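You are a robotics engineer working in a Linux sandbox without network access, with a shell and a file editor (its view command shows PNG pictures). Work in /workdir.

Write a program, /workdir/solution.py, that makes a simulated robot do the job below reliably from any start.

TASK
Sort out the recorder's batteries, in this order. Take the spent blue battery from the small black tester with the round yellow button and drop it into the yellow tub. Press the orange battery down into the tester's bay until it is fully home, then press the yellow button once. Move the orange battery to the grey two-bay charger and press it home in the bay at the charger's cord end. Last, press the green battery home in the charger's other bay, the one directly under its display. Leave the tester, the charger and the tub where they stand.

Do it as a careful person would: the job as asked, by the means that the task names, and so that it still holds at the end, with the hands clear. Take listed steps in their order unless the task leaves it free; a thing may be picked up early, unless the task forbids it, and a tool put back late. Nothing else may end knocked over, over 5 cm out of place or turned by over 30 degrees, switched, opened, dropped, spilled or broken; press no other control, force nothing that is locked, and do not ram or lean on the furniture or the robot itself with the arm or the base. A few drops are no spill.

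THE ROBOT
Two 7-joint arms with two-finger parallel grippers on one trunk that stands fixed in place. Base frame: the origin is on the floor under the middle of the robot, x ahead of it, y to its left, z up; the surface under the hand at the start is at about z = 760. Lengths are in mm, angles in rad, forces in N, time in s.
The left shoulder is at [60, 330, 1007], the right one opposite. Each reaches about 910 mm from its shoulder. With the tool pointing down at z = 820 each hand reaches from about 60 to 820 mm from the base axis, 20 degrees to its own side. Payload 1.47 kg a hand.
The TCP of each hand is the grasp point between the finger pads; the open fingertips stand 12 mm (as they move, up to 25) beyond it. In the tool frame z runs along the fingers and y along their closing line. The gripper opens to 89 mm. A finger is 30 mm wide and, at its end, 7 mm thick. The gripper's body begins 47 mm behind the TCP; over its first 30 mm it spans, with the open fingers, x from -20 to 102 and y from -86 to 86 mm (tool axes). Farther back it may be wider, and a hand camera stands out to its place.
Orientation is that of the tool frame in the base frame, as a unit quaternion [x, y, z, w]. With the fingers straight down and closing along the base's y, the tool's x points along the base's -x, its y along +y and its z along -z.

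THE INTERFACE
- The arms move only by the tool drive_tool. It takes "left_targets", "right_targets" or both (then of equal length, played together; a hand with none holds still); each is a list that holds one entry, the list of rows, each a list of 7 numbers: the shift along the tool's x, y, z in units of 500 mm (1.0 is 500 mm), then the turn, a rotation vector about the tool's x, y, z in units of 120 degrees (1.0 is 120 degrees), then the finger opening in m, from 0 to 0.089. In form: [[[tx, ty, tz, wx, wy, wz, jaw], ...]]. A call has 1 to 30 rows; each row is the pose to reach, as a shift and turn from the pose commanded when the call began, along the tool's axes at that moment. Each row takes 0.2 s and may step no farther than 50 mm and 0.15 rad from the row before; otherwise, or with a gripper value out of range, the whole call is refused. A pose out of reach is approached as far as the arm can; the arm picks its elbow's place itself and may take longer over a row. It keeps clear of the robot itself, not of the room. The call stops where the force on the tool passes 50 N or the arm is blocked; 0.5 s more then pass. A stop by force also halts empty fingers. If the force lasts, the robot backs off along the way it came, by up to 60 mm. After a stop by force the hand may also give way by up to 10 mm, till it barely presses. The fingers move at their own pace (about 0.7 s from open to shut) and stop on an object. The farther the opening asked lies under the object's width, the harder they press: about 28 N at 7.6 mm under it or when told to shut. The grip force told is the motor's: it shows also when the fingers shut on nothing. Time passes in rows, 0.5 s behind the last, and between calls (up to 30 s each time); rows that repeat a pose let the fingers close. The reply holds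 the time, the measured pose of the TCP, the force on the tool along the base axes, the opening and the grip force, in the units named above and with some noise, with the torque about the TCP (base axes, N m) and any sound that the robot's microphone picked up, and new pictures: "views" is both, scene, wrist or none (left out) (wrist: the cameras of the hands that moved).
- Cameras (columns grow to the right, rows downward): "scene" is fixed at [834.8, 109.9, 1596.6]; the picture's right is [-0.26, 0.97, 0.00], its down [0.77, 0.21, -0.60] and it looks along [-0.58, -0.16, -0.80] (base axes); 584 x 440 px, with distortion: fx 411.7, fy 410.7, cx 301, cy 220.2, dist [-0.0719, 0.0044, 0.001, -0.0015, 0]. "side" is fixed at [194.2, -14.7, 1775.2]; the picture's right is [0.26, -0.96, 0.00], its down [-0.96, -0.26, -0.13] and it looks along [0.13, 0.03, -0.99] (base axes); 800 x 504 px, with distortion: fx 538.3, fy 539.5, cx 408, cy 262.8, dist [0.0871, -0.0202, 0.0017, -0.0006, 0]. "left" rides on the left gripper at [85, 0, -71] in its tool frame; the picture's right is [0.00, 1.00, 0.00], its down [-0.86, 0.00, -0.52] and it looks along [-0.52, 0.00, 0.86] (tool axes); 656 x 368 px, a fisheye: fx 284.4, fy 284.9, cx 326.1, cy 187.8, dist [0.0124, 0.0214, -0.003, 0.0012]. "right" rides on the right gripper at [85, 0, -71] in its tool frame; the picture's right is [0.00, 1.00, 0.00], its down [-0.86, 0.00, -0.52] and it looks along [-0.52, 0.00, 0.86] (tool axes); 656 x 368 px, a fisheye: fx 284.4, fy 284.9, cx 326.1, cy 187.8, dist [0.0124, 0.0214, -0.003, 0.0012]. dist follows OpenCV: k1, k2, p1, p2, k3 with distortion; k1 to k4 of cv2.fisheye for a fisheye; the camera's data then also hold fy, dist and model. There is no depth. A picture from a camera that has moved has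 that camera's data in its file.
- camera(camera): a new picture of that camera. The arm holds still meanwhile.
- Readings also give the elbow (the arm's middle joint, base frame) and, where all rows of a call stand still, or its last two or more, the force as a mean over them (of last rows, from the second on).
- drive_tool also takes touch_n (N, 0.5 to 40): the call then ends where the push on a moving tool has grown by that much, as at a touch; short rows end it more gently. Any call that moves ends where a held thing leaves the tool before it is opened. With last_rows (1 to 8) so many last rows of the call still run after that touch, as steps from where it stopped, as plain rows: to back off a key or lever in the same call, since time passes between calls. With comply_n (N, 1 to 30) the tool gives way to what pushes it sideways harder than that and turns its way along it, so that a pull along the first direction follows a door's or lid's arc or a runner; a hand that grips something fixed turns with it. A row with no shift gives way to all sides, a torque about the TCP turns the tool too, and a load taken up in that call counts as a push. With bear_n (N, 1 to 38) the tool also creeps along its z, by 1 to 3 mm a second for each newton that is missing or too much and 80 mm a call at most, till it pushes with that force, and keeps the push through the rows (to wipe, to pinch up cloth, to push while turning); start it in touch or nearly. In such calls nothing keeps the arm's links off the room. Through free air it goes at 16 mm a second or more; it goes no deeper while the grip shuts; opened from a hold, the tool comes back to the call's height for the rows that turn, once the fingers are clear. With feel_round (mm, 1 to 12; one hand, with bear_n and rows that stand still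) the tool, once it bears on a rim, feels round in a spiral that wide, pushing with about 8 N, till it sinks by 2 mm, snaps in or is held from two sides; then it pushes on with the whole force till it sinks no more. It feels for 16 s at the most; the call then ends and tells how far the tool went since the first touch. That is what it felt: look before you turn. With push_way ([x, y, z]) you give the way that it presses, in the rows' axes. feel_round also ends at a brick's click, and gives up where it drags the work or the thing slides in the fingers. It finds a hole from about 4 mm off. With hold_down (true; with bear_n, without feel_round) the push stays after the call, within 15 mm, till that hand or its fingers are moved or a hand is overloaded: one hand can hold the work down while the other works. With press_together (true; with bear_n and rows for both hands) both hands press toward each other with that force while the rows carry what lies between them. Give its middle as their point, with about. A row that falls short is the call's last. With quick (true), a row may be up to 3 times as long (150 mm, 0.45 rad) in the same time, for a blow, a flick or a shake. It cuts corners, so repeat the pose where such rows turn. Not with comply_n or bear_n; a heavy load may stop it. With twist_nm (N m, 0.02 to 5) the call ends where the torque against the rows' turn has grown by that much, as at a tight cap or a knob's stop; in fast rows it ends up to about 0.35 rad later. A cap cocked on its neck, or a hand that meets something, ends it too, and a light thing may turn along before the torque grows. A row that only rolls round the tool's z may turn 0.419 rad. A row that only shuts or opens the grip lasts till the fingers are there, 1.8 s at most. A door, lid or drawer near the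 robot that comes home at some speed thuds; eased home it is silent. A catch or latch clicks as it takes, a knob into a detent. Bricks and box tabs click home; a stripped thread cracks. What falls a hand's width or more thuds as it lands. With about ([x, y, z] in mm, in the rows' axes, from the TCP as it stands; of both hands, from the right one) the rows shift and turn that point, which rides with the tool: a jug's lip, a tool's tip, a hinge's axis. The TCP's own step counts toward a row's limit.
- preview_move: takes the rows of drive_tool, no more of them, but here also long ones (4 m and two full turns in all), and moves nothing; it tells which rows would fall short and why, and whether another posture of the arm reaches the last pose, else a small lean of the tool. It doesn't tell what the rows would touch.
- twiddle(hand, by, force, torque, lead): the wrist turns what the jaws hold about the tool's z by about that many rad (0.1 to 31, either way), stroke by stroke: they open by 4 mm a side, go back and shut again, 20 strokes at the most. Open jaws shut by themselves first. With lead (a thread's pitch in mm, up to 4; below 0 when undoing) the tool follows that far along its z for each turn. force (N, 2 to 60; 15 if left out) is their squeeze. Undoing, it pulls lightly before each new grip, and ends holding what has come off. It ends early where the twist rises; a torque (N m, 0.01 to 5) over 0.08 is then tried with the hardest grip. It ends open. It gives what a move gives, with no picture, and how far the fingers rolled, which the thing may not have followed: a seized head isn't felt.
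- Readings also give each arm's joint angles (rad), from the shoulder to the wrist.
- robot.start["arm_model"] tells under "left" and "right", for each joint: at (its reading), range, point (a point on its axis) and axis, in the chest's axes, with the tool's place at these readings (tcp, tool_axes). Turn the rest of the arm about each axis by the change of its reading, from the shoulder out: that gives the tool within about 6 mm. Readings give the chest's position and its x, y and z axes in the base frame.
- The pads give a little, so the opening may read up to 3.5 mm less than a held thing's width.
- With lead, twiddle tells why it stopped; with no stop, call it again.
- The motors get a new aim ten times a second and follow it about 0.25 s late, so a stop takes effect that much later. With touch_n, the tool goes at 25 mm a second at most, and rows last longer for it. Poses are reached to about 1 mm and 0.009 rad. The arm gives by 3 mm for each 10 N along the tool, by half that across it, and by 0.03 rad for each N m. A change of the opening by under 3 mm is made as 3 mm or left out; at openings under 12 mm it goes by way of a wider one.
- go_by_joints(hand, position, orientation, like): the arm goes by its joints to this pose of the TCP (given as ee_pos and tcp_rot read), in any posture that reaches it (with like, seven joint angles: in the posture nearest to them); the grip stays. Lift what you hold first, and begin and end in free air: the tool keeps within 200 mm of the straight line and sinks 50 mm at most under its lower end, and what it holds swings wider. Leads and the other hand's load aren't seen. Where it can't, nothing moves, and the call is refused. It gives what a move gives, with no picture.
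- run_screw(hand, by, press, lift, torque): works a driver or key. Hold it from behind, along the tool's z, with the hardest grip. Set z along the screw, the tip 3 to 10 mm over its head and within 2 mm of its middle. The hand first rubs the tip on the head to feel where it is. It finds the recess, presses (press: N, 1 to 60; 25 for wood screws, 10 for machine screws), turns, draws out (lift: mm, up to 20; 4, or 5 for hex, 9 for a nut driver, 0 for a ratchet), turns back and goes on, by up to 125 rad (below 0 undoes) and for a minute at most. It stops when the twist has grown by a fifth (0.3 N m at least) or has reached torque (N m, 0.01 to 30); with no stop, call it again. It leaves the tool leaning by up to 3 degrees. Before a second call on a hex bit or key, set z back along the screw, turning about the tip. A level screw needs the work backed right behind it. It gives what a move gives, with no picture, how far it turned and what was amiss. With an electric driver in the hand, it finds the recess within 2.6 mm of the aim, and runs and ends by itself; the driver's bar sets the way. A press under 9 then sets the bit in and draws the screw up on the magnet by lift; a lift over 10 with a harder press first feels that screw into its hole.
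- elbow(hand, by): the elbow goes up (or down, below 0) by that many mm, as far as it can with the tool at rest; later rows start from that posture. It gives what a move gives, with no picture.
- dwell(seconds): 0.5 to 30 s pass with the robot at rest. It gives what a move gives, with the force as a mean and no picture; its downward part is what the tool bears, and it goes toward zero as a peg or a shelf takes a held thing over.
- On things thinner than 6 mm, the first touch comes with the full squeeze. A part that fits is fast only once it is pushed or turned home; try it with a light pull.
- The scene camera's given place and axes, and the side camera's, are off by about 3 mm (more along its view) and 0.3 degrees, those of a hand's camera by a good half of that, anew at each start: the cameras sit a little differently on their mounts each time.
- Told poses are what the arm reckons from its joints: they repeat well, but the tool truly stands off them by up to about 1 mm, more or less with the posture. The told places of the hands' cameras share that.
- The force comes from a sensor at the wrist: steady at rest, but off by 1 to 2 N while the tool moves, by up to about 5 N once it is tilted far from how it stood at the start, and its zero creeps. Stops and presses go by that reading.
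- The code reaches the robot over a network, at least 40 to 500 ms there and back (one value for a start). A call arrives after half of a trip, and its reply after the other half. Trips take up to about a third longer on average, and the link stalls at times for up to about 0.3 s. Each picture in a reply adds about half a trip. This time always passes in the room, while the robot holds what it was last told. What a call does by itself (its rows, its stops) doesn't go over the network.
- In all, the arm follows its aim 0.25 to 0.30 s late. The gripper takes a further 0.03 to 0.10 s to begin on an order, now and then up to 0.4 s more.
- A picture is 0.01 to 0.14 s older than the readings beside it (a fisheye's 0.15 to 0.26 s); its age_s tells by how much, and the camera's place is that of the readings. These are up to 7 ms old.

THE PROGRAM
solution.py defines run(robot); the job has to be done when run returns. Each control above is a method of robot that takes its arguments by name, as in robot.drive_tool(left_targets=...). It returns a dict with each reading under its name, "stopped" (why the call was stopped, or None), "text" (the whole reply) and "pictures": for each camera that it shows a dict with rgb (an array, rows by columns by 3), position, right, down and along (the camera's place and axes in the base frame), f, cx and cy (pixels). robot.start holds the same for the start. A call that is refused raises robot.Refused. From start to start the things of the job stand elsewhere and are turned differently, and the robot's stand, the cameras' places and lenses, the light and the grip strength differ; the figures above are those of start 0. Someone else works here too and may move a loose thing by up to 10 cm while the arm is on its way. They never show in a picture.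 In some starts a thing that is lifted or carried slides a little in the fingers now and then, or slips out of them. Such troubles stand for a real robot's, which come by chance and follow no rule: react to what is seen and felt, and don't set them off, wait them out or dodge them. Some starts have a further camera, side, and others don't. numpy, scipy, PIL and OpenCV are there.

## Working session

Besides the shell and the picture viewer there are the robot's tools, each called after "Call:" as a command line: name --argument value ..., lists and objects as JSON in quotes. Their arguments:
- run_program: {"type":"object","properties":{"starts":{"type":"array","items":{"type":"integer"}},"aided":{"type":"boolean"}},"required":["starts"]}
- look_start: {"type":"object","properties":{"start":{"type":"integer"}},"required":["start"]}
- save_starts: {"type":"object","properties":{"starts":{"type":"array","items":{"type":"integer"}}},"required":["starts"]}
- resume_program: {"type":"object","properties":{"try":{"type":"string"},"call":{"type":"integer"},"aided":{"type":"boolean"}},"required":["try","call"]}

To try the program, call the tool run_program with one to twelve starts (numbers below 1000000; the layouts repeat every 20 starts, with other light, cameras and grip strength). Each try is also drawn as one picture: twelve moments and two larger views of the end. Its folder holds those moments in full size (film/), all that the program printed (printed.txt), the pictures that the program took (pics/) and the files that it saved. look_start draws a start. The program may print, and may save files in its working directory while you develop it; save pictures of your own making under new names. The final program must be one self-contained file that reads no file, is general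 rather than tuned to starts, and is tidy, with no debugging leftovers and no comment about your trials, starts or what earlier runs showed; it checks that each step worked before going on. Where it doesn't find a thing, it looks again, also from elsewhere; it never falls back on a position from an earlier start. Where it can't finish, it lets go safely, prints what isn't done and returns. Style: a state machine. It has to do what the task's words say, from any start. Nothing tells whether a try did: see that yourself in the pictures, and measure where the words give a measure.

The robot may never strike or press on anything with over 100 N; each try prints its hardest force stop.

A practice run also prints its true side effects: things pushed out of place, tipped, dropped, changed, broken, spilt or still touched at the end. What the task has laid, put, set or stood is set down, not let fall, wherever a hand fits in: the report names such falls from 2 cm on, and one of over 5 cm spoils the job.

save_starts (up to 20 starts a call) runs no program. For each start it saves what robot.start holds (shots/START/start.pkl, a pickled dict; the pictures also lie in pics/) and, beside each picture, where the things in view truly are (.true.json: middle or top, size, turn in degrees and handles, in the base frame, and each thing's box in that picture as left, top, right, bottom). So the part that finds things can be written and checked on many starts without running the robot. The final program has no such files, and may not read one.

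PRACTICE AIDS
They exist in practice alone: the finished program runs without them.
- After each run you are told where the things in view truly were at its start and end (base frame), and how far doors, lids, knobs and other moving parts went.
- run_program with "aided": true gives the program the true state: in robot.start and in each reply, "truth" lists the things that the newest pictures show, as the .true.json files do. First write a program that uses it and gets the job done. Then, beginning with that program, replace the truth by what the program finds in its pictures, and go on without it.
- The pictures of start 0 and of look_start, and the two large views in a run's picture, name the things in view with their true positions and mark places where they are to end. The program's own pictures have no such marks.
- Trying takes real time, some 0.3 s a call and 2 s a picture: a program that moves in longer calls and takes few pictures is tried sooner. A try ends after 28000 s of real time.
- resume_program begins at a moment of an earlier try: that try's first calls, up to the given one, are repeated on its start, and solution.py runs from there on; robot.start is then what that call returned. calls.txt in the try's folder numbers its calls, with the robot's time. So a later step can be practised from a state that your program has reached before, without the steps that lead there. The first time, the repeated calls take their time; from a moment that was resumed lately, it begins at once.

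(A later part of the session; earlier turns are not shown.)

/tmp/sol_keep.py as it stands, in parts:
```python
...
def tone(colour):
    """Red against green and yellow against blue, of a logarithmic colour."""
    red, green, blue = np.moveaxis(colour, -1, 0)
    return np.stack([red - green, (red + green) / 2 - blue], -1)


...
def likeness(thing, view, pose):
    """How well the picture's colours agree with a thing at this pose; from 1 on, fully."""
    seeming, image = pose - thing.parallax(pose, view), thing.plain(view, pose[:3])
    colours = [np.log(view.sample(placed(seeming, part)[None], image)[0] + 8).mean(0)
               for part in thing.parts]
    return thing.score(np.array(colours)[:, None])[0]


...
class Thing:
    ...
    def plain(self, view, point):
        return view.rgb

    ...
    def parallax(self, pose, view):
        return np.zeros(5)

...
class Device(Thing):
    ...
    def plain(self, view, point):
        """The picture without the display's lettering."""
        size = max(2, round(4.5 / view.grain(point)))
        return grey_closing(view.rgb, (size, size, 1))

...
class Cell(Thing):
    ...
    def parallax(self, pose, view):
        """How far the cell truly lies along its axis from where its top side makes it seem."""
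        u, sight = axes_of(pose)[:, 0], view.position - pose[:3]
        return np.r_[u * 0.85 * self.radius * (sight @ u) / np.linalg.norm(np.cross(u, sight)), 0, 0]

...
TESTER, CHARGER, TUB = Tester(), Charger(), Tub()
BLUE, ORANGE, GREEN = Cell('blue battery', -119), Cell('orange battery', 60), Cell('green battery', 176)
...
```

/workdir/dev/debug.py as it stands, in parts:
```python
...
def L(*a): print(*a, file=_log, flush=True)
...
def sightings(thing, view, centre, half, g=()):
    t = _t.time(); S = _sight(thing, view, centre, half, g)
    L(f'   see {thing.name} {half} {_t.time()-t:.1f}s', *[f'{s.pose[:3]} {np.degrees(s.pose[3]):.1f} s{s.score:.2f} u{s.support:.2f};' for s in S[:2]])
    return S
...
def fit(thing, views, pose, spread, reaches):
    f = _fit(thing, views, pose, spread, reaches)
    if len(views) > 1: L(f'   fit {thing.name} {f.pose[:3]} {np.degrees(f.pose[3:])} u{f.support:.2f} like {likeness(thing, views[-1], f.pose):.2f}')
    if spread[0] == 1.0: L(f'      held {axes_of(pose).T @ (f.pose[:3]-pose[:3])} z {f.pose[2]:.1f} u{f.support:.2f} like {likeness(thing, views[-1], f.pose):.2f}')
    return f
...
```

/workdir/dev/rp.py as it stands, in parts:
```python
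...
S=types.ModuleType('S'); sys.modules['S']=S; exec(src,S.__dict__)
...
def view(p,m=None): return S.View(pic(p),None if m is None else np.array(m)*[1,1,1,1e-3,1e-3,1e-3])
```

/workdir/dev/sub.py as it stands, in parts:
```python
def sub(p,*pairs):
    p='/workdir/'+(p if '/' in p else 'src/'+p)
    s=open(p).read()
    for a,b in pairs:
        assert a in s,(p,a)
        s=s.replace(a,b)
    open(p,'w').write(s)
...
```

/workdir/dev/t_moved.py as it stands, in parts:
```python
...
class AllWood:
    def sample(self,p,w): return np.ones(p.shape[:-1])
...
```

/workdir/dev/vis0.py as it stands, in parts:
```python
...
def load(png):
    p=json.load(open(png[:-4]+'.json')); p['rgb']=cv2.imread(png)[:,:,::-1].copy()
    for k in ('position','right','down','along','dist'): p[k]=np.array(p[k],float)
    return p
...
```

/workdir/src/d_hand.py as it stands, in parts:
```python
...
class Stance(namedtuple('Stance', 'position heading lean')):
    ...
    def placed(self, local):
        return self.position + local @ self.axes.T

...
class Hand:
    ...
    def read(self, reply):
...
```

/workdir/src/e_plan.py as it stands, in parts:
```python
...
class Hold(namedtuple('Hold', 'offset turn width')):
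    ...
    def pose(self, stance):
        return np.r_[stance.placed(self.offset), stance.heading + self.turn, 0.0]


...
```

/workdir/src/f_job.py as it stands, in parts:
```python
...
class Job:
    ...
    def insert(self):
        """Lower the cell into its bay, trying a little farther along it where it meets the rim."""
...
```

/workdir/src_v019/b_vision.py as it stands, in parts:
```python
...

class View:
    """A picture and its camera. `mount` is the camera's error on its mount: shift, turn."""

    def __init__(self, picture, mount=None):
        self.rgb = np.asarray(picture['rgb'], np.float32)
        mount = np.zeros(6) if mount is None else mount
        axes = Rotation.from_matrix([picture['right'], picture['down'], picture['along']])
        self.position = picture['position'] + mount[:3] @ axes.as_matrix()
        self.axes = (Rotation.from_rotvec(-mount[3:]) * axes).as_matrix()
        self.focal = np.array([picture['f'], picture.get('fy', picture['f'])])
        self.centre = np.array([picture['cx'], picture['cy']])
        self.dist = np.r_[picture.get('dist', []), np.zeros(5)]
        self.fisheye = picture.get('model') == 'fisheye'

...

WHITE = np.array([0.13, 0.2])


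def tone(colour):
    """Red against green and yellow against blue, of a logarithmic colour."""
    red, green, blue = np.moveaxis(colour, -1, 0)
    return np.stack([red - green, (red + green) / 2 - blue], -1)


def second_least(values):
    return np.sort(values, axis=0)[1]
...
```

```bash
cd /workdir && cat dev/rp.py; cat > dev/cast.py <<'E'
import sys; sys.path.insert(0,'/workdir/dev')
from rp import *
import glob,pickle
def truth(d):
    tr={}; cells=[]
    for f in glob.glob(d+'/pics/*.true.json'):
        for t in json.load(open(f))['things']:
            if t['name']=='rechargeable battery':
                if not any(c['centre']==t['centre'] for c in cells): cells.append(t)
            else: tr[t['name']]=t
    P={}
    for dev,name,bay in ((S.TESTER,'tester bay','bay'),(S.CHARGER,'front charger bay','display bay')):
        b=tr[name]; p=np.r_[b['top'][:2],760+dev.height,np.radians(b['yaw']),0]; p[:3]=S.placed(p,[0,-dev.bays[bay],0]); P[dev]=p
    cells.sort(key=lambda c:c['centre'][1])
    for cell,t in zip((S.ORANGE,S.GREEN),cells if len(cells)==2 else []): P[cell]=np.r_[t['centre'],np.radians(t['yaw']),0]
    t=tr['alkaline battery']; P[S.BLUE]=np.r_[t['centre'],np.radians(t['yaw']),0]
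    P[S.TUB]=np.r_[tr['used battery tub']['centre'][:2],845,0,0]
    return P
def colours(thing,v,pose):
    seeming, image = pose - thing.parallax(pose, v), thing.plain(v, pose[:3])
    return np.array([np.log(v.sample(S.placed(seeming, part)[None], image)[0] + 8).mean(0) for part in thing.parts])
if __name__=='__main__':
    rows=[]
    for d in sorted(glob.glob('/workdir/shots/*')):
        P=truth(d)
        for cam in ('scene','side','left','right'):
            try: v=view(f'{d}/pics/000_{cam}')
            except Exception as e: continue
            r={'start':d.split('/')[-1],'cam':cam}
            for th in (S.CHARGER,S.TESTER):
                f=S.fit(th,[v],P[th],th.spread,(4,2.5,1.5))
                if f.support>0.7:
                    c=colours(th,v,f.pose); r[th.name]=(c,S.likeness(th,v,f.pose))
            rows.append(r)
    pickle.dump(rows,open('/tmp/cast.pkl','wb'))
    for cam in ('scene','side','left','right'):
        for name,sl in (('charger',slice(2,8)),('charger',slice(0,2)),('tester',slice(3,None)),('tester',slice(0,2))):
            T=np.array([S.tone(r[name][0][sl].mean(0)) for r in rows if r['cam']==cam and name in r])
            sc=np.array([r[name][1] for r in rows if r['cam']==cam and name in r])
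            if len(T): print(cam,name,sl,len(T),np.percentile(T,[0,5,50,95,100],axis=0).T.round(2).tolist(),np.percentile(sc,[0,5,25]).round(2))
E
python dev/cast.py
```

```text
"""replay helpers"""
import sys, json, cv2, numpy as np, types
src=''.join(open(f'/workdir/src/{n}.py').read() for n in 'a_head b_vision c_things d_hand e_plan f_job'.split())
S=types.ModuleType('S'); sys.modules['S']=S; exec(src,S.__dict__)
np.set_printoptions(precision=1,suppress=True,linewidth=200)
def pic(p):
    d=json.load(open(p+'.json')); d['rgb']=cv2.imread(p+'.png')[...,::-1]
    for k in ('position','right','down','along'): d[k]=np.array(d[k])
    return d
def view(p,m=None): return S.View(pic(p),None if m is None else np.array(m)*[1,1,1,1e-3,1e-3,1e-3])
scene charger slice(2, 8, None) 90 [[0.0, 0.02, 0.06, 0.1, 0.18], [0.1, 0.11, 0.18, 0.25, 0.28]] [1.2 1.2 1.2]
scene charger slice(0, 2, None) 90 [[-0.05, -0.03, 0.0, 0.05, 0.11], [0.11, 0.18, 0.24, 0.3, 0.34]] [1.2 1.2 1.2]
scene tester slice(3, None, None) 95 [[0.03, 0.05, 0.1, 0.14, 0.24], [0.18, 0.2, 0.3, 0.39, 0.47]] [-1.   0.8  1.2]
scene tester slice(0, 2, None) 95 [[-0.06, -0.04, 0.0, 0.04, 0.11], [0.16, 0.17, 0.24, 0.3, 0.33]] [-1.   0.8  1.2]
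side charger slice(2, 8, None) 115 [[-0.04, 0.01, 0.07, 0.12, 0.15], [0.08, 0.1, 0.19, 0.26, 0.29]] [-3.8  1.2  1.2]
side charger slice(0, 2, None) 115 [[-0.1, -0.04, 0.02, 0.06, 0.11], [0.02, 0.14, 0.23, 0.29, 0.32]] [-3.8  1.2  1.2]
side tester slice(3, None, None) 117 [[-0.01, 0.03, 0.1, 0.15, 0.18], [0.11, 0.15, 0.24, 0.33, 0.41]] [-0.3  0.9  1.1]
side tester slice(0, 2, None) 117 [[-0.1, -0.05, 0.01, 0.05, 0.08], [0.12, 0.16, 0.24, 0.3, 0.33]] [-0.3  0.9  1.1]
left charger slice(2, 8, None) 120 [[-0.04, 0.02, 0.07, 0.11, 0.14], [0.05, 0.13, 0.2, 0.25, 0.27]] [-0.1  1.2  1.2]
left charger slice(0, 2, None) 120 [[-0.09, -0.03, 0.01, 0.05, 0.07], [0.11, 0.17, 0.25, 0.29, 0.31]] [-0.1  1.2  1.2]
left tester slice(3, None, None) 119 [[-0.02, 0.04, 0.11, 0.15, 0.17], [0.14, 0.21, 0.3, 0.35, 0.36]] [0.8 0.9 1.1]
left tester slice(0, 2, None) 119 [[-0.09, -0.03, 0.02, 0.05, 0.08], [0.11, 0.17, 0.24, 0.28, 0.32]] [0.8 0.9 1.1]
right charger slice(2, 8, None) 119 [[-0.2, 0.02, 0.08, 0.12, 0.18], [-0.07, 0.13, 0.2, 0.26, 0.3]] [0.  1.2 1.2]
right charger slice(0, 2, None) 119 [[-0.24, -0.02, 0.03, 0.07, 0.13], [-0.0, 0.16, 0.23, 0.3, 0.34]] [0.  1.2 1.2]
right tester slice(3, None, None) 120 [[-0.19, 0.04, 0.1, 0.15, 0.21], [-0.02, 0.18, 0.27, 0.33, 0.36]] [0.4 0.6 0.7]
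right tester slice(0, 2, None) 120 [[-0.21, -0.02, 0.03, 0.06, 0.13], [-0.02, 0.09, 0.2, 0.28, 0.32]] [0.4 0.6 0.7]
```

```bash
cd /workdir && cat > /tmp/a.py <<'E'
import sys; sys.path.insert(0,'/workdir/dev')
from cast import *
np.set_printoptions(precision=2)
rows=pickle.load(open('/tmp/cast.pkl','rb'))
out=[]
for r in rows:
    if 'charger' in r:
        t=S.tone(r['charger'][0][2:8].mean(0)); out.append((np.linalg.norm(t-[0.07,0.19]),r['start'],r['cam'],t,r['charger'][0][2:8].mean(),r['charger'][1],r.get('tester',(0,0))[1]))
out.sort(key=lambda o:-o[0])
for o in out[:14]: print(o)
B=np.array([o[4] for o in out]); print(np.exp(np.percentile(B,[0,1,5,50,95,99,100]))-8)
print([(r['start'],r['cam'],n,round(float(r[n][1]),2)) for r in rows for n in ('charger','tester') if n in r and r[n][1]<0.62])
P=truth('/workdir/shots/85')
for f in sorted(glob.glob('/workdir/runs/034_start85/pics/*.png'))[:40]:
    v=view(f[:-4])
    for th in (S.CHARGER,S.TESTER):
        q=S.fit(th,[v],P[th],th.spread,(4,2.5,1.5))
        if q.support>.7:
            c=colours(th,v,q.pose); print(f[-13:],th.name,S.tone(c[:2].mean(0)),S.tone(c[3:8].mean(0)),round(S.likeness(th,v,q.pose),2))
E
python /tmp/a.py
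```

```text
(np.float64(0.37490304231190685), '85', 'right', array([-0.2 , -0.07], dtype=float32), np.float32(4.6462703), np.float64(0.021993227295260626), np.float64(0.397265636631349))
(np.float64(0.1795170459002087), '1081', 'left', array([-0.04,  0.05], dtype=float32), np.float32(4.5745296), np.float64(1.0454136855763774), np.float64(1.1262544762248576))
(np.float64(0.16117704014505022), '1028', 'right', array([-0.01,  0.05], dtype=float32), np.float32(4.7300997), np.float64(1.1456887285195156), np.float64(0.6425291447732293))
(np.float64(0.1553157510019906), '1067', 'right', array([0.18, 0.3 ], dtype=float32), np.float32(4.667927), np.float64(1.2239297620426581), np.float64(0.6958356153609382))
(np.float64(0.15499675683329123), '1095', 'right', array([-0.02,  0.07], dtype=float32), np.float32(4.7319956), np.float64(1.1731207313701362), np.float64(0.619716547172334))
(np.float64(0.15233085714689237), '13', 'right', array([0.17, 0.3 ], dtype=float32), np.float32(4.582217), np.float64(1.2071679676788318), np.float64(0.679534939617711))
(np.float64(0.15214262583456659), '1050', 'side', array([-0.04,  0.09], dtype=float32), np.float32(4.5104933), np.float64(1.1533494902560826), np.float64(1.1720885138518342))
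(np.float64(0.14662538993446922), '10', 'scene', array([0.18, 0.28], dtype=float32), np.float32(4.3088403), np.float64(1.2095538173026559), np.float64(1.0560890800606562))
(np.float64(0.13975362309697104), '1081', 'side', array([-0.02,  0.08], dtype=float32), np.float32(4.7797275), np.float64(1.2253753154515088), np.float64(1.0730227548630549))
(np.float64(0.1374588940855669), '1002', 'scene', array([0.18, 0.28], dtype=float32), np.float32(4.6220546), np.float64(1.2351182578862312), np.float64(1.2217467841009415))
(np.float64(0.13448732575389258), '1018', 'side', array([0.  , 0.08], dtype=float32), np.float32(4.546896), np.float64(1.1954813287848258), np.float64(1.1865579081314581))
(np.float64(0.12460348291260766), '1022', 'side', array([0.15, 0.29], dtype=float32), np.float32(4.7584014), np.float64(1.2217192192898891), np.float64(1.0749880814689474))
(np.float64(0.12144346862403439), '1087', 'side', array([-0.  ,  0.09], dtype=float32), np.float32(4.576054), np.float64(1.193998041838897), np.float64(1.1919052688949887))
(np.float64(0.12123575699140235), '1068', 'side', array([-0.  ,  0.09], dtype=float32), np.float32(4.6152415), np.float64(1.1923627861778954), np.float64(1.1927804663473183))
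[ 56.45  67.11  72.44  95.74 121.59 130.04 138.44]
[('0', 'right', 'tester', 0.58), ('1008', 'left', 'charger', 0.03), ('1018', 'right', 'tester', 0.6), ('1019', 'scene', 'tester', 0.6), ('1025', 'scene', 'tester', -1.0), ('1037', 'right', 'tester', 0.58), ('1043', 'right', 'tester', 0.6), ('1048', 'right', 'tester', 0.62), ('1051', 'side', 'tester', 0.4), ('1060', 'right', 'tester', 0.55), ('1065', 'right', 'tester', 0.56), ('1069', 'side', 'tester', -0.31), ('1077', 'left', 'charger', -0.05), ('1080', 'right', 'tester', 0.58), ('1083', 'right', 'tester', 0.56), ('1089', 'scene', 'tester', 0.54), ('1095', 'right', 'tester', 0.62), ('1097', 'side', 'charger', -3.84), ('1099', 'right', 'tester', 0.61), ('4', 'right', 'tester', 0.57), ('85', 'right', 'charger', 0.02), ('85', 'right', 'tester', 0.4)]
/000_left.png charger [-0.01  0.25] [0.05 0.2 ] 1.23
/000_left.png tester [-0.01  0.25] [0.07 0.3 ] 1.15
000_right.png charger [-0.24 -0.  ] [-0.2  -0.07] 0.02
000_right.png tester [-0.21 -0.02] [-0.19 -0.02] 0.39
000_scene.png charger [-0.01  0.27] [0.05 0.19] 1.23
000_scene.png tester [-0.01  0.26] [0.09 0.32] 1.23
/000_side.png charger [0.01 0.22] [0.05 0.2 ] 1.22
/000_side.png tester [-0.01  0.24] [0.06 0.24] 1.03
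007_right.png charger [-0.25  0.01] [-0.2  -0.08] -0.02
007_right.png tester [-0.19 -0.06] [-0.18 -0.02] 0.45
010_right.png charger [-0.23 -0.02] [-0.2  -0.06] 0.04
010_right.png tester [-0.25  0.01] [-0.19 -0.03] 0.4
013_scene.png charger [-0.01  0.27] [0.05 0.19] 1.23
013_scene.png tester [-0.01  0.26] [0.09 0.32] 1.23
/014_side.png charger [0.01 0.22] [0.05 0.2 ] 1.22
/014_side.png tester [-0.01  0.24] [0.07 0.24] 1.0
018_right.png charger [-0.25  0.01] [-0.2  -0.08] -0.05
018_right.png tester [-0.2  -0.08] [-0.18 -0.02] 0.46
022_right.png tester [-0.25  0.01] [nan nan] -1.0
025_right.png charger [-0.21 -0.06] [-0.19 -0.05] 0.11
025_right.png tester [-0.25  0.01] [-0.19 -0.04] 0.34
029_right.png charger [-0.25  0.01] [-0.19 -0.06] -0.15
029_right.png tester [-0.26  0.01] [-0.2  -0.03] 0.38
/042_left.png charger [0.02 0.22] [0.05 0.2 ] 1.24
/042_left.png tester [-0.02  0.25] [0.08 0.27] 1.17
047_right.png charger [-0.25  0.01] [-0.21 -0.09] -0.11
047_right.png tester [-0.25  0.01] [-0.19 -0.03] 0.42
/052_left.png charger [-0.02  0.25] [0.04 0.19] 1.23
/052_left.png tester [-0.01  0.26] [0.09 0.32] 1.16
/056_left.png charger [-0.02  0.26] [0.04 0.2 ] 1.21
061_right.png charger [-0.26  0.01] [-0.21 -0.09] -0.11
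061_right.png tester [-0.27  0.01] [-0.19 -0.04] 0.35
065_right.png charger [-0.25  0.01] [-0.21 -0.08] -0.05
065_right.png tester [-0.25  0.  ] [-0.19 -0.04] 0.36
068_right.png charger [-0.26  0.01] [-0.21 -0.09] -0.11
068_right.png tester [-0.26  0.01] [-0.19 -0.05] 0.36
071_scene.png charger [-0.01  0.27] [0.05 0.19] 1.23
071_scene.png tester [-0.01  0.26] [0.09 0.32] 1.23
/072_side.png charger [0.01 0.22] [0.05 0.2 ] 1.22
/072_side.png tester [-0.01  0.24] [0.07 0.24] 1.03
075_right.png charger [-0.26  0.01] [-0.21 -0.09] -0.11
075_right.png tester [-0.27  0.01] [-0.19 -0.05] 0.36
079_right.png charger [-0.25  0.01] [-0.21 -0.09] -0.1
079_right.png tester [-0.25  0.01] [-0.19 -0.03] 0.39
082_right.png charger [-0.26  0.01] [-0.21 -0.09] -0.1
082_right.png tester [-0.27  0.01] [-0.19 -0.04] 0.37
086_right.png charger [-0.26  0.01] [-0.22 -0.09] -0.13
086_right.png tester [-0.26  0.01] [-0.18 -0.03] 0.44
089_right.png charger [-0.26  0.01] [-0.21 -0.09] -0.13
089_right.png tester [-0.26  0.01] [-0.19 -0.05] 0.36
093_right.png charger [-0.21 -0.06] [-0.19 -0.05] 0.12
093_right.png tester [-0.25  0.01] [-0.19 -0.04] 0.37
096_right.png charger [-0.26  0.01] [-0.21 -0.09] -0.11
096_right.png tester [-0.26  0.01] [-0.19 -0.04] 0.37
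/105_left.png charger [-0.02  0.26] [0.04 0.19] 1.24
/105_left.png tester [-0.02  0.25] [0.07 0.31] 1.16
115_right.png charger [-0.26  0.01] [-0.21 -0.09] -0.1
115_right.png tester [-0.26  0.01] [-0.19 -0.05] 0.34
118_right.png charger [-0.25  0.01] [-0.21 -0.08] -0.05
118_right.png tester [-0.25  0.  ] [-0.19 -0.04] 0.36
121_right.png charger [-0.26  0.01] [-0.21 -0.09] -0.13
121_right.png tester [-0.26  0.01] [-0.19 -0.05] 0.36
124_scene.png charger [-0.01  0.27] [0.05 0.2 ] 1.23
124_scene.png tester [-0.01  0.26] [0.09 0.32] 1.23
/125_side.png charger [0.01 0.22] [0.05 0.2 ] 1.22
/125_side.png tester [-0.01  0.24] [0.06 0.24] 0.99
128_right.png charger [-0.26  0.01] [-0.21 -0.09] -0.12
128_right.png tester [-0.27  0.01] [-0.19 -0.04] 0.36
131_right.png charger [-0.25  0.01] [-0.21 -0.09] -0.09
131_right.png tester [-0.26  0.01] [-0.2  -0.04] 0.37
```

```bash
cd /workdir && cat > /tmp/a.py <<'E'
import sys; sys.path.insert(0,'/workdir/dev')
from cast import *
np.set_printoptions(precision=3)
rows=pickle.load(open('/tmp/cast.pkl','rb'))
import collections
E=collections.defaultdict(list)
for r in rows:
    if 'charger' not in r or r['charger'][1]<-1: continue
    ref=S.tone(r['charger'][0][2:8].mean(0))
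    im=cv2.imread(f"/workdir/shots/{r['start']}/pics/000_{r['cam']}.png")[...,::-1].astype(np.float32)
    sm=cv2.resize(im,None,fx=1/6,fy=1/6,interpolation=cv2.INTER_AREA).reshape(-1,3)
    for lo in (20,40,70):
        px=sm[(sm[:,1]>lo)&(sm.max(1)<240)]
        T=S.tone(np.log(px+8)); k=T.sum(1)
        for q in (10,20,35):
            est=np.median(T[k<np.percentile(k,q)],axis=0)
            E[r['cam'] if r['cam'] in('scene','side') else 'hand',lo,q].append(np.r_[est-ref,ref,int(r['start'])])
for k in sorted(E):
    d=np.array(E[k]); m=np.median(d[:,:2],0); e=np.linalg.norm(d[:,:2]-m,axis=1)
    print(k,m,d[:,:2].std(0),'max',e.max().round(3),int(d[e.argmax(),4]),'raw std',d[:,2:4].std(0), d[d[:,4]==85,:2].ravel())
E
python /tmp/a.py
```

```text
('hand', 20, 10) [0.007 0.002] [0.004 0.006] max 0.04 1094 raw std [0.035 0.044] [ 0.004  0.006 -0.002  0.001]
('hand', 20, 20) [0.014 0.014] [0.004 0.014] max 0.053 1094 raw std [0.035 0.044] [0.011 0.013 0.011 0.028]
('hand', 20, 35) [0.025 0.047] [0.021 0.031] max 0.205 1094 raw std [0.035 0.044] [0.018 0.037 0.058 0.086]
('hand', 40, 10) [ 0.003 -0.   ] [0.006 0.007] max 0.078 1049 raw std [0.035 0.044] [0.001 0.003 0.001 0.001]
('hand', 40, 20) [0.012 0.008] [0.004 0.011] max 0.05 1094 raw std [0.035 0.044] [0.007 0.008 0.012 0.028]
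('hand', 40, 35) [0.019 0.031] [0.009 0.021] max 0.133 1002 raw std [0.035 0.044] [0.013 0.016 0.039 0.077]
('hand', 70, 10) [-0.011 -0.008] [0.011 0.009] max 0.081 1049 raw std [0.035 0.044] [-0.014 -0.007  0.006  0.   ]
('hand', 70, 20) [0.005 0.   ] [0.007 0.007] max 0.093 1049 raw std [0.035 0.044] [-0.004  0.001  0.01   0.008]
('hand', 70, 35) [0.012 0.007] [0.006 0.013] max 0.095 1049 raw std [0.035 0.044] [0.006 0.006 0.014 0.037]
('scene', 20, 10) [0.009 0.003] [0.004 0.004] max 0.023 1089 raw std [0.03  0.036] [0.011 0.003]
('scene', 20, 20) [0.012 0.006] [0.003 0.004] max 0.021 1089 raw std [0.03  0.036] [0.013 0.006]
('scene', 20, 35) [0.015 0.011] [0.003 0.005] max 0.019 1089 raw std [0.03  0.036] [0.015 0.009]
('scene', 40, 10) [0.009 0.003] [0.004 0.004] max 0.031 1033 raw std [0.03  0.036] [0.011 0.003]
('scene', 40, 20) [0.011 0.006] [0.003 0.004] max 0.02 1089 raw std [0.03  0.036] [0.012 0.005]
('scene', 40, 35) [0.014 0.009] [0.003 0.004] max 0.016 1089 raw std [0.03  0.036] [0.014 0.008]
('scene', 70, 10) [0.009 0.003] [0.006 0.005] max 0.042 1033 raw std [0.03  0.036] [0.01  0.003]
('scene', 70, 20) [0.011 0.005] [0.003 0.005] max 0.024 1089 raw std [0.03  0.036] [0.012 0.004]
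('scene', 70, 35) [0.012 0.008] [0.003 0.004] max 0.021 1089 raw std [0.03  0.036] [0.013 0.007]
('side', 20, 10) [ 0.004 -0.003] [0.006 0.008] max 0.026 1001 raw std [0.033 0.043] [-0.004 -0.011]
('side', 20, 20) [0.008 0.002] [0.005 0.007] max 0.024 1001 raw std [0.033 0.043] [ 0.002 -0.004]
('side', 20, 35) [0.011 0.009] [0.005 0.008] max 0.023 1047 raw std [0.033 0.043] [0.006 0.005]
('side', 40, 10) [0.003 0.001] [0.006 0.006] max 0.037 1089 raw std [0.033 0.043] [0.    0.004]
('side', 40, 20) [0.008 0.007] [0.005 0.006] max 0.02 1047 raw std [0.033 0.043] [0.006 0.008]
('side', 40, 35) [0.012 0.014] [0.004 0.008] max 0.021 1087 raw std [0.033 0.043] [0.008 0.011]
('side', 70, 10) [ 0. -0.] [0.008 0.007] max 0.045 1089 raw std [0.033 0.043] [-0.002  0.003]
('side', 70, 20) [0.005 0.005] [0.006 0.006] max 0.033 1089 raw std [0.033 0.043] [0.004 0.006]
('side', 70, 35) [0.009 0.01 ] [0.004 0.006] max 0.018 1047 raw std [0.033 0.043] [0.007 0.008]
```

```bash
cd /workdir && cat > dev/camstat.py <<'E'
import sys; sys.path.insert(0,'/workdir/dev')
from cast import *
np.set_printoptions(precision=2)
R=[]
for f in sorted(glob.glob('/workdir/shots/*/pics/000_*.png')+glob.glob('/workdir/runs/*/pics/000_*.png')):
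    cam=f.split('_')[-1][:-4]; st=f.split('/')[-3].split('start')[-1]
    if any(r[0]==st and r[1]==cam for r in R): continue
    im=cv2.imread(f)[...,::-1].astype(np.float32)
    sm=cv2.resize(im,None,fx=1/6,fy=1/6,interpolation=cv2.INTER_AREA).reshape(-1,3)
    px=sm[(sm[:,1]>20)&(sm.max(1)<240)]
    T=S.tone(np.log(px+8)); k=T.sum(1); est=np.median(T[k<np.percentile(k,10)],axis=0)
    g=im[...,1]; h,w=g.shape; g=g[20:-20,100:-100]
    lap=cv2.filter2D(g,-1,np.array([[1,-2,1],[-2,4,-2],[1,-2,1]],np.float32))/6
    noise=np.mean(np.minimum(np.abs(lap),np.percentile(np.abs(lap),70)))
    gr=lambda s:np.percentile(np.hypot(*np.gradient(cv2.GaussianBlur(g,(0,0),s))),99.5)
    R.append((st,cam,*est,np.median(px[:,1]),np.mean(im.max(2)>250),noise,gr(0.5)/gr(2),f))
pickle.dump(R,open('/tmp/camstat.pkl','wb'))
for cams in (('left','right'),('scene',),('side',)):
    Q=[r for r in R if r[1] in cams]; A=np.array([r[2:8] for r in Q],float)
    print(cams,len(Q))
    for j,n in enumerate(('rg','yb','med','sat','noise','sharp')):
        o=np.argsort(A[:,j]); print('  ',n,np.percentile(A[:,j],[0,1,5,50,95,99,100]),[Q[i][0]+Q[i][1][0] for i in (*o[:3],*o[-3:])])
E
python dev/camstat.py
```

```text
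('left', 'right') 344
   rg [-0.2   0.    0.03  0.08  0.13  0.17  0.19] ['85r', '1081l', '1095r', '13r', '65r', '1067r']
   yb [-0.07  0.08  0.13  0.21  0.27  0.3   0.31] ['85r', '1081l', '1095r', '13r', '1042r', '1067r']
   med [31.92 42.91 45.43 53.94 64.6  68.85 77.61] ['1049r', '75r', '6l', '1090l', '1065l', '1079l']
   sat [0.   0.   0.   0.   0.01 0.01 0.01] ['1099r', '1097l', '1099l', '1013r', '33r', '1065l']
   noise [0.29 0.29 0.31 0.43 0.74 0.83 0.85] ['1068r', '1076r', '1023r', '1079l', '78l', '1030r']
   sharp [1.59 1.68 1.75 2.1  2.42 2.51 2.61] ['69l', '1092l', '1088l', '1062r', '1051r', '78r']
('scene',) 172
   rg [-0.08 -0.01  0.03  0.07  0.11  0.17  0.19] ['12s', '1087s', '50s', '1039s', '1002s', '10s']
   yb [0.05 0.09 0.11 0.19 0.25 0.28 0.29] ['12s', '1087s', '50s', '1043s', '1002s', '10s']
   med [ 47.57  48.01  50.08  60.92  78.52  85.48 101.47] ['8s', '1s', '1049s', '40s', '1097s', '79s']
   sat [0.   0.   0.   0.   0.03 0.1  0.15] ['1s', '7s', '10s', '1002s', '1015s', '1097s']
   noise [0.32 0.32 0.38 0.53 0.86 0.92 0.99] ['26s', '1083s', '1037s', '1053s', '1005s', '45s']
   sharp [2.04 2.06 2.12 2.33 2.57 2.67 2.84] ['1099s', '43s', '1045s', '8s', '72s', '1019s']
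('side',) 172
   rg [-0.05 -0.01  0.02  0.08  0.12  0.15  0.16] ['1050s', '1081s', '1068s', '1066s', '1086s', '1022s']
   yb [0.06 0.07 0.11 0.19 0.25 0.28 0.29] ['1001s', '1081s', '1018s', '1086s', '1080s', '1022s']
   med [41.97 42.34 46.48 56.86 71.14 75.14 83.57] ['8s', '72s', '55s', '1069s', '1079s', '1002s']
   sat [0.   0.   0.   0.   0.06 0.11 0.14] ['13s', '5s', '25s', '1079s', '16s', '18s']
   noise [0.3  0.3  0.31 0.51 0.81 0.9  0.91] ['1074s', '18s', '1099s', '84s', '1016s', '80s']
   sharp [1.87 1.94 1.98 2.2  2.46 2.54 2.6 ] ['67s', '61s', '1088s', '73s', '57s', '1021s']
```

```bash
cd /workdir && cat dev/faults.py; grep -n "mount\b\|View(" src/*.py | cut -c1-150
```

```text
# ---- development only: injected slips, no side camera
_run0 = run
_F = {}
def run(robot):
    rng = np.random.default_rng(int(abs(robot.start['pictures']['scene']['position'][0]) * 1000) + 1)
    _F.update(rng=rng, left=3)
    if rng.random() < 0.5:
        robot.start['pictures'].pop('side', None); L('FAULT no side camera')
    _run0(robot)
_follow = Hand.follow
def _ff(self, path):
    rng = _F['rng']
    if self.hold and _F['left'] and len(path) >= 2 and rng.random() < (0.45 if len(path) > 5 else 0.12):
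        _F['left'] -= 1
        k = rng.integers(1, len(path) + 1)
        part = path[max(0, k - 5):k]
        if k > 5: _follow(self, path[:k - 5])
        hold, self.hold, self.jaw = self.hold, None, self.width + 8
        self.drive(part)
        L(f'FAULT slip at {self.position}')
        self.grip(hold.squeeze)
        self.hold = hold
        self.wait(0.5)
        path = path[k:]
        if not path: return
    _follow(self, path)
Hand.follow = _ff

_ins = Job.insert
def _fi(self):
    hand, rng = self.hand, _F['rng']
    if _F['left'] and rng.random() < 0.3:
        _F['left'] -= 1
        seat = self.seat(self.step)
        off = axes_of(seat) @ np.r_[rng.choice([-1, 1]) * rng.uniform(2, 9), rng.uniform(-1, 1) * rng.choice([1, 12]), 0]
        st = hand.hold.stance(seat).backed(10).shifted(off)
        if hand.reaches(st):
            self.carry(st); hand.feel(st.backed(-3), 3, 8)
            L('FAULT rim release', off)
            self.table.poses[self.step.cell] = seat
            hand.release(hand.width + 6); hand.rise(CLEAR)
            return State.FIND_CELL
    return _ins(self)
Job.insert = _fi
src/b_vision.py:31:    """A picture and its camera. `mount` is the camera's error on its mount: shift, turn."""
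src/b_vision.py:33:    def __init__(self, picture, mount=None):
src/b_vision.py:35:        mount = np.zeros(6) if mount is None else mount
src/b_vision.py:37:        self.position = picture['position'] + mount[:3] @ axes.as_matrix()
src/b_vision.py:38:        self.axes = (Rotation.from_rotvec(-mount[3:]) * axes).as_matrix()
src/b_vision.py:172:    """A camera's error on its mount, from where one point at height z seemed in its views.
src/d_hand.py:103:        self.mount, self.hold, self.clicks = None, None, 0
src/d_hand.py:239:        return View(self.robot.camera(camera=self.side)['pictures'][self.side], self.mount)
src/f_job.py:25:        self.first_views = [View(picture) for picture in robot.start['pictures'].values()]
src/f_job.py:89:        return [View(self.robot.camera(camera=name)['pictures'][name])
src/f_job.py:199:        """Find how a hand's camera sits on its mount, by looking at the charger from all round."""
src/f_job.py:200:        waiting = [hand for hand in self.hands if hand.mount is None]
src/f_job.py:215:            mount, disagreement = mount_from(views, points, TABLE + CHARGER.height)
src/f_job.py:217:                hand.mount = mount
src/f_job.py:413:        if any(hand.mount is None for hand in self.hands):
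```

```bash
cd /workdir && rm -rf dev/old_src && cp -r src dev/old_src && python - <<'E'
import sys; sys.path.insert(0,'/workdir/dev')
from sub import *
sub('b_vision.py',
('''class View:
    """A picture and its camera. `mount` is the camera's error on its mount: shift, turn."""

    def __init__(self, picture, mount=None):
        self.rgb = np.asarray(picture['rgb'], np.float32)
''','''WHITE = np.array([0.1, 0.2])    # the tone of grey and white things in a balanced picture


def tone(colour):
    """Red against green and yellow against blue, of a logarithmic colour."""
    red, green, blue = np.moveaxis(colour, -1, 0)
    return np.stack([red - green, (red + green) / 2 - blue], -1)


def white_balance(rgb):
    """The gains that undo a colour cast. Over a wooden table, the coolest tones are greys."""
    colours = cv2.blur(np.asarray(rgb, np.float32), (6, 6))[3::6, 3::6].reshape(-1, 3)
    tones = tone(np.log(colours[(colours[:, 1] > 20) & (colours.max(1) < 240)] + 8))
    warmth = tones.sum(1)
    red, yellow = WHITE - np.median(tones[warmth <= np.percentile(warmth, 10)], axis=0)
    return np.exp([red, 0, red / 2 - yellow], dtype=np.float32)


class Camera:
    """A camera with its white balance and, once known, its error on its mount: shift, turn."""

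    def __init__(self, robot, name):
        picture = robot.start['pictures'][name]
        self.robot, self.name = robot, name
        self.gains, self.mount = white_balance(picture['rgb']), None
        self.first_view = View(picture, self.gains)

    def view(self):
        picture = self.robot.camera(camera=self.name)['pictures'][self.name]
        return View(picture, self.gains, self.mount)


class View:
    """A picture and the place from which it was taken."""

    def __init__(self, picture, gains, mount=None):
        self.rgb = (np.asarray(picture['rgb'], np.float32) + 8) * gains - 8
'''),
('''WHITE = np.array([0.13, 0.2])


def tone(colour):
    """Red against green and yellow against blue, of a logarithmic colour."""
    red, green, blue = np.moveaxis(colour, -1, 0)
    return np.stack([red - green, (red + green) / 2 - blue], -1)


''',''))
sub('d_hand.py',
("        self.mount, self.hold, self.clicks = None, None, 0\n","        self.camera, self.hold, self.clicks = Camera(robot, side), None, 0\n"),
("        return View(self.robot.camera(camera=self.side)['pictures'][self.side], self.mount)","        return self.camera.view()"))
sub('f_job.py',
("        self.first_views = [View(picture) for picture in robot.start['pictures'].values()]\n",
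"""        self.fixed = [Camera(robot, name) for name in ('scene', 'side') if name in robot.start['pictures']]
        self.first_views = [camera.first_view for camera in self.fixed + [hand.camera for hand in self.hands]]
"""),
("""        return [View(self.robot.camera(camera=name)['pictures'][name])
                for name in ('scene', 'side') if name in self.robot.start['pictures']]
""","""        return [camera.view() for camera in self.fixed]
"""),
("if hand.mount is None]","if hand.camera.mount is None]"),
("hand.mount = mount","hand.camera.mount = mount"),
("any(hand.mount is None","any(hand.camera.mount is None"))
E
cat > dev/rp.py <<'E'
"""replay helpers"""
import sys, json, cv2, numpy as np, types, os, functools
def load(folder, name):
    src=''.join(open(f'/workdir/{folder}/{n}.py').read() for n in 'a_head b_vision c_things d_hand e_plan f_job'.split())
    M=types.ModuleType(name); sys.modules[name]=M; exec(src,M.__dict__); return M
S=load('src','S')
np.set_printoptions(precision=1,suppress=True,linewidth=200)
def pic(p):
    d=json.load(open(p+'.json')); d['rgb']=cv2.imread(p+'.png')[...,::-1]
    for k in ('position','right','down','along'): d[k]=np.array(d[k])
    return d
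@functools.lru_cache(None)
def _gains(f): return S.white_balance(cv2.imread(f)[...,::-1])
def gains(p): return _gains(os.path.dirname(p)+'/000_'+p.split('_')[-1]+'.png')
def view(p,m=None): return S.View(pic(p),gains(p),None if m is None else np.array(m)*[1,1,1,1e-3,1e-3,1e-3])
E
cat > dev/label.py <<'E'
import sys; sys.path.insert(0,'/workdir/dev')
from rp import *
import glob,pickle,random
from multiprocessing import Pool
cv2.setNumThreads(1)
O=load('dev/old_src','O')
NAMES='TUB TESTER CHARGER BLUE ORANGE GREEN'.split()
def job(p):
    out=[]
    vn=view(p); vo=O.View(pic(p))
    ray=np.array([0,-0.25,1])@vn.axes; c=np.r_[vn.position+ray*(775-vn.position[2])/ray[2],0,0]
    for n in NAMES:
        out.append((p,n,[[tuple(s) for s in M.sightings(getattr(M,n),v,c,110)[:3]] for M,v in ((S,vn),(O,vo))]))
    return out
if __name__=='__main__':
    random.seed(1); F=[]
    for d in sorted(glob.glob('/workdir/runs/0*')):
        if int(d.split('/')[-1][:3])<15 or os.path.exists(d+'/key.txt'): continue
        f=[x[:-4] for x in sorted(glob.glob(d+'/pics/*_right.png')+glob.glob(d+'/pics/*_left.png')) if '/000_' not in x]
        F+=random.sample(f,min(len(f),7))
    print(len(F),flush=True)
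    with Pool(2) as P: R=sum(P.map(job,F,4),[])
    pickle.dump(R,open('/workdir/dev/label.pkl','wb'))
E
./build.sh dev/debug.py; OMP_NUM_THREADS=1 OPENBLAS_NUM_THREADS=1 timeout 3000 python dev/label.py
```

```text
1464 solution.py
557
Still running in the background as job /tmp/bash_jobs.1000/bc6dee89fad6 (pid 10908).
```

```bash
cd /workdir && grep -h LOWWAY runs/034_*/log.txt | cut -c1-120 | head -90
```

```text
   LOWWAY 8 orang 00000000
   LOWWAY 4 orang 00000000
   LOWWAY 2.5 orang 00000000
   LOWWAY doubt 0 0 0 0 0 0 0 0
   LOWWAY 8 orang 00000000000
   LOWWAY 4 orang 00000000000
   LOWWAY 2.5 orang 00000000000
   LOWWAY doubt 0 0 0 0 0 0 0 0 0 0 0
   LOWWAY 8 green 0000000000000000
   LOWWAY 4 green 0000000000000000
   LOWWAY 2.5 green 0000000000000000
   LOWWAY doubt 0 0 0 0 0 0 0 0 0 0 0 0 0 0 0 0
   LOWWAY 8 orang 0000000
   LOWWAY 4 orang 0000000
   LOWWAY 2.5 orang 0000000
   LOWWAY doubt 0 0 0 0 0 0 0
   LOWWAY 8 orang 00000000000
   LOWWAY 4 orang 00000000000
   LOWWAY 2.5 orang 00000000000
   LOWWAY doubt 0 0 0 0 0 0 0 0 0 0 0
   LOWWAY 8 green 0000000000
   LOWWAY 4 green 0000000000
   LOWWAY 2.5 green 0000000000
   LOWWAY doubt 0 0 0 0 0 0 0 0 0 1
   LOWWAY 8 orang 0000000000000000
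   LOWWAY 4 orang 0000000000000000
   LOWWAY 2.5 orang 0000000000000000
   LOWWAY doubt 0 0 0 0 0 0 0 0 0 0 0 0 0 0 0 0
   LOWWAY 8 orang 000000000000
   LOWWAY 4 orang 000000000000
   LOWWAY 2.5 orang 000000000000
   LOWWAY doubt 0 0 0 0 0 0 0 0 0 0 0 0
   LOWWAY 8 green 000000000000000000000
   LOWWAY 4 green 000000000000000000000
   LOWWAY 2.5 green 000000000000000000000
   LOWWAY doubt 0 0 0 0 0 0 0 0 0 0 0 2 2 2 1 1 1 1 1 1 1
   LOWWAY 8 green 0000000000
   LOWWAY 4 green 0000000000
   LOWWAY 2.5 green 0000000000
   LOWWAY doubt 0 0 0 0 0 0 0 0 0 0
   LOWWAY 8 orang 0000000000
   LOWWAY 4 orang 0000000000
   LOWWAY 2.5 orang 0000000000
   LOWWAY doubt 0 0 0 0 0 0 0 0 0 0
   LOWWAY 8 orang 0000
   LOWWAY 4 orang 0000
   LOWWAY 2.5 orang 0000
   LOWWAY doubt 0 0 0 0
   LOWWAY 8 orang 000000000000
   LOWWAY 4 orang 000000000000
   LOWWAY 2.5 orang 000000000000
   LOWWAY doubt 0 0 0 0 0 0 0 0 0 0 0 0
   LOWWAY 8 green 000000000000000000
   LOWWAY 4 green 000000000000000000
   LOWWAY 2.5 green 000000000000000000
   LOWWAY doubt 0 0 0 0 0 0 0 0 0 0 0 0 0 0 0 0 0 0
   LOWWAY 8 orang 00000000
   LOWWAY 4 orang 00000000
   LOWWAY 2.5 orang 00000000
   LOWWAY doubt 0 0 0 0 0 0 0 0
   LOWWAY 8 orang 000000000000
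   LOWWAY 4 orang 000000000000
   LOWWAY 2.5 orang 000000000000
   LOWWAY doubt 0 0 0 0 0 0 0 0 0 0 0 0
   LOWWAY 8 green 0000000000000
   LOWWAY 4 green 0000000000000
   LOWWAY 2.5 green 0000000000000
   LOWWAY doubt 0 0 0 0 0 0 0 0 0 0 0 0 0
```

```bash
cd /workdir && grep -E '^==|see tub' runs/034_start83/log.txt | head -32 | cut -c1-150; python dev/afterkey.py runs/034_start8[0-4] 2>&1 | tail; cat dev/afterkey.py; grep -h nudge runs/034_*/log.txt | grep -A1 click
```

```text
== straighten t=0 right todo=5
== survey t=4 right todo=5
   see tub 450 0.1s [ 346.1 -147.5  845.5] -4.0 s0.89 u0.79; [ 368.5 -211.6  845.1] -8.0 s0.68 u0.29;
   see tub 450 0.1s [ 356.7 -149.6  845. ] 2.0 s1.01 u1.00; [ 356.7 -149.6  844.9] 4.0 s1.00 u1.00;
   see tub 450 0.1s [ 354.3 -150.9  844.6] -2.0 s0.91 u0.90; [ 354.3 -151.3  844.3] -4.0 s0.93 u0.90;
   see tub 450 0.1s [ 355.9 -147.1  844.7] 6.0 s1.08 u0.86; [ 356.  -147.2  844.6] -2.0 s1.06 u0.86;
   see tub 110.0 0.0s [ 355.8 -149.4  845. ] 2.0 s-0.29 u0.04;
   see tub 450 0.1s [ 416.8 -123.3  842.2] 6.0 s1.07 u1.00; [ 416.8 -123.3  842.2] -8.0 s1.07 u1.00;
   see tub 110.0 0.1s [ 416.3 -125.   842. ] 6.0 s0.98 u1.00; [ 416.3 -125.   841.9] -4.0 s1.00 u1.00;
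== calibrate t=33 right todo=5
== calibrate t=55 right todo=5
== calibrate t=84 left todo=5
== begin_step t=84 left todo=5
== find_cell t=84 left todo=5
   see tub 110.0 0.1s [ 417.2 -124.3  845. ] 6.0 s0.37 u0.48; [ 417.8 -124.2  845.5] -0.0 s0.30 u0.58;
== aim t=91 right todo=5
   see tub 110.0 0.0s [ 415.9 -124.   844.8] 6.0 s0.89 u0.74; [ 482.6 -125.2  845.1] -2.0 s0.54 u0.09;
== aim t=96 right todo=5
== grasp t=96 right todo=5
== drop t=108 right todo=5
   see tub 110.0 0.1s [ 416.7 -124.7  844.3] 6.0 s0.60 u0.69; [ 423.1 -121.5  845.5] 4.0 s0.99 u0.17;
== check_tub t=121 right todo=5
   see tub 110.0 0.1s [ 417.2 -123.9  844.1] 6.0 s0.95 u1.00; [ 417.2 -123.9  844.1] -6.0 s0.95 u1.00;
== begin_step t=123 right todo=4
== find_cell t=123 right todo=4
   see tub 110.0 0.1s [ 416.8 -124.4  844.1] 2.0 s0.58 u0.67; [ 416.8 -124.4  844.2] 6.0 s0.54 u0.71;
== aim t=126 right todo=4
   see tub 110.0 0.0s [ 415.8 -124.9  844.8] 2.0 s0.30 u0.56;
== aim t=130 right todo=4
== grasp t=130 right todo=4
== set_aside t=141 right todo=4
== find_cell t=154 right todo=4
runs/034_start80/pics/143_right.png runs/034_start80/pics/158_right.png runs/034_start81/pics/130_right.png runs/034_start81/pics/145_right.png runs/034_start82/pics/131_right.png runs/034_start82/pics/145_right.png runs/034_start83/pics/155_right.png runs/034_start83/pics/169_right.png runs/034_start84/pics/130_right.png runs/034_start84/pics/145_right.png import sys,glob,re
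for r in sys.argv[1:]:
    t=float(re.search(r'== press_key t=(\d+)',open(r+'/log.txt').read()).group(1))
    cams=[float(l.split()[1]) for l in open(r+'/calls.txt') if l.split()[-1]=='camera']
    pics=sorted(p for p in glob.glob(r+'/pics/*.png') if '/000_' not in p)
    assert len(cams)==len(pics)
    k=[i for i,c in enumerate(cams) if c>t][0]
    print(pics[k],pics[k+1],end=' ')
   nudge (1,) [556.3 -68.6 807.6] [-1.4, -0.7, 4.1] heard: click
   nudge (1, -12, -24) [553.2 -67.2 830.1] [-0.6, -0.4, 0.8]
--
   nudge (1,) [ 560.2 -167.2  807.6] [-0.5, 0.1, 3.9] heard: click
   nudge (1, -12, -24) [ 556.1 -167.1  829.8] [0.0, 0.2, -0.3]
--
   nudge (1,) [ 510.9 -167.8  807.5] [-0.2, 0.3, 1.9] heard: click
   nudge (1, -12, -24) [ 507.  -167.5  830.1] [0.0, 0.2, 0.0]
--
   nudge (1,) [ 610.6 -120.4  808.3] [0.2, -0.3, 3.3] heard: click
   nudge (1, -12, -24) [ 607.5 -120.1  830.6] [0.3, -0.1, 0.6]
--
   nudge (1,) [ 511.6 -115.5  808.2] [-0.9, -1.0, 4.3] heard: click
   nudge (1, -12, -24) [ 507.9 -115.2  829.8] [-0.2, -0.3, -0.5]
```

```bash
cd /workdir && cat > /tmp/a.py <<'E'
import sys; sys.path.insert(0,'/workdir/dev')
from rp import *
import pickle,collections
np.set_printoptions(precision=2)
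R=pickle.load(open('/workdir/dev/label.pkl','rb'))
def first(n,L):
    th=getattr(S,n)
    for p,s,u in L:
        if s>=th.sure[0] and u>=th.sure[1]: return p,s,u
for name in 'TUB TESTER CHARGER BLUE ORANGE GREEN'.split():
    c=collections.Counter(); sn=[];so=[]; diff=[]
    for p,n,(N,O) in R:
        if n!=name: continue
        a,b=first(n,N),first(n,O)
        c[a is not None,b is not None]+=1
        if a is not None and b is not None:
            sn.append(a[1]); so.append(b[1])
            if np.linalg.norm(a[0][:2]-b[0][:2])>2: diff.append(('far',p[14:],a[0][:2],b[0][:2]))
        elif (a is None)!=(b is None) and 'start85' not in p: diff.append((p[14:],'new' if b is None else 'old',*[f'{L[0][0][:2]} s{L[0][1]:.2f} u{L[0][2]:.2f}' if L else None for L in (N,O)]))
    print(name,dict(c),np.percentile(sn,[1,5,25,50]),np.percentile(so,[1,5,25,50]))
    for d in diff: print('    ',*d)
E
python /tmp/a.py
```

```text
TUB {(False, False): 455, (False, True): 2, (True, True): 96, (True, False): 4} [0.55 0.61 0.9  0.96] [0.55 0.67 0.9  0.96]
     016_start13/pics/083_right old [ 238.   -141.88] s0.96 u0.19 [ 233.32 -147.51] s0.64 u0.62
     017_start11/pics/080_right new [ 285.96 -159.85] s0.62 u0.74 [ 291.98 -154.54] s0.82 u0.17
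     far 023_start56/pics/050_left [ 337.86 -126.47] [ 339.74 -125.66]
     027_start66/pics/100_right new [ 299.03 -128.12] s0.48 u0.54 [ 299.28 -128.33] s0.50 u0.45
     032_start76/pics/114_right new [ 374.23 -158.38] s0.59 u0.61 [ 380.59 -154.2 ] s0.95 u0.29
     far 032_start78/pics/255_left [307.9  -91.91] [306.   -93.44]
     032_start78/pics/069_right new [276.41 -84.53] s0.67 u0.54 [280.08 -83.57] s0.74 u0.33
     034_start80/pics/216_left old [303.05 -40.39] s0.77 u0.34 [298.23 -39.84] s0.97 u0.60
TESTER {(False, False): 283, (True, True): 268, (True, False): 6} [0.81 0.96 1.16 1.17] [0.81 0.95 1.16 1.17]
CHARGER {(True, True): 395, (False, False): 154, (True, False): 5, (False, True): 3} [0.78 1.1  1.2  1.21] [0.78 1.08 1.2  1.2 ]
     020_start40/pics/031_right new [523.79 -83.64] s0.53 u0.61 [521.88 -76.61] s0.50 u0.49
     021_start53/pics/252_left old [422.98 -34.49] s0.98 u0.32 [415.01 -51.36] s0.98 u0.81
     023_start61/pics/182_right old [463.3  -45.79] s1.19 u0.41 [465.46 -49.02] s1.21 u1.00
     032_start79/pics/088_right old [277.17  58.47] s0.35 u0.17 [395.46  -0.28] s0.58 u0.61
BLUE {(False, False): 386, (True, True): 165, (False, True): 3, (True, False): 3} [0.62 0.79 1.15 1.17] [0.62 0.69 1.06 1.17]
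     far 015_start3/pics/024_right [ 568.36 -137.58] [ 573.56 -145.55]
     far 017_start11/pics/007_right [ 523.19 -144.14] [ 517.93 -136.48]
     far 018_start16/pics/056_right [ 563.72 -134.93] [ 571.69 -149.16]
     018_start16/pics/080_left old [ 569.09 -147.52] s1.17 u0.67 [ 564.63 -135.26] s1.17 u0.92
     far 018_start17/pics/036_right [ 520.76 -134.2 ] [ 526.18 -153.98]
     far 019_start25/pics/044_left [ 514.63 -132.43] [ 519.77 -139.25]
     020_start33/pics/081_right new [ 147.68 -180.85] s0.77 u0.75 [ 185.17 -224.08] s1.17 u0.65
     020_start40/pics/092_right old [293.84 -38.66] s0.57 u1.00 [293.84 -38.66] s0.92 u1.00
     020_start41/pics/081_right old [ 240.42 -195.4 ] s0.55 u0.75 [ 238.49 -195.8 ] s0.70 u0.75
     far 020_start47/pics/037_right [ 574.83 -102.69] [570.8  -83.99]
     far 021_start51/pics/007_right [ 525.89 -148.95] [ 519.15 -138.57]
     far 027_start61/pics/120_right [ 473.43 -180.14] [ 482.67 -181.11]
     far 031_start69/pics/045_left [516.45 -85.65] [524.35 -97.55]
     032_start76/pics/114_right new [ 288.03 -195.16] s0.63 u0.75 [ 330.05 -221.93] s0.85 u0.55
     far 032_start76/pics/025_right [ 573.14 -143.85] [ 566.67 -134.15]
     032_start78/pics/113_right new [ 215.85 -132.2 ] s0.77 u0.75 [ 253.65 -178.72] s1.17 u0.57
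     far 032_start79/pics/025_right [ 520.46 -146.5 ] [ 515.67 -139.92]
ORANGE {(True, True): 396, (False, False): 159, (False, True): 1, (True, False): 1} [0.87 1.03 1.23 1.24] [0.84 1.03 1.23 1.24]
     far 019_start22/pics/011_right [ 393.39 -239.84] [ 391.38 -240.77]
     027_start66/pics/145_right old [ 451.09 -179.69] s1.15 u0.65 [ 449.98 -179.46] s1.09 u0.73
     031_start71/pics/044_left new [484.89 -40.15] s1.17 u0.73 [480.75 -38.27] s1.16 u0.45
     far 034_start85/pics/093_right [ 389.25 -143.62] [ 391.14 -146.87]
GREEN {(False, False): 374, (True, True): 183} [0.89 1.07 1.18 1.22] [0.89 1.06 1.18 1.22]
     far 023_start57/pics/241_left [462.05  -3.31] [462.76  -5.36]
     far 034_start80/pics/051_left [579.22 114.62] [586.05 117.93]
```

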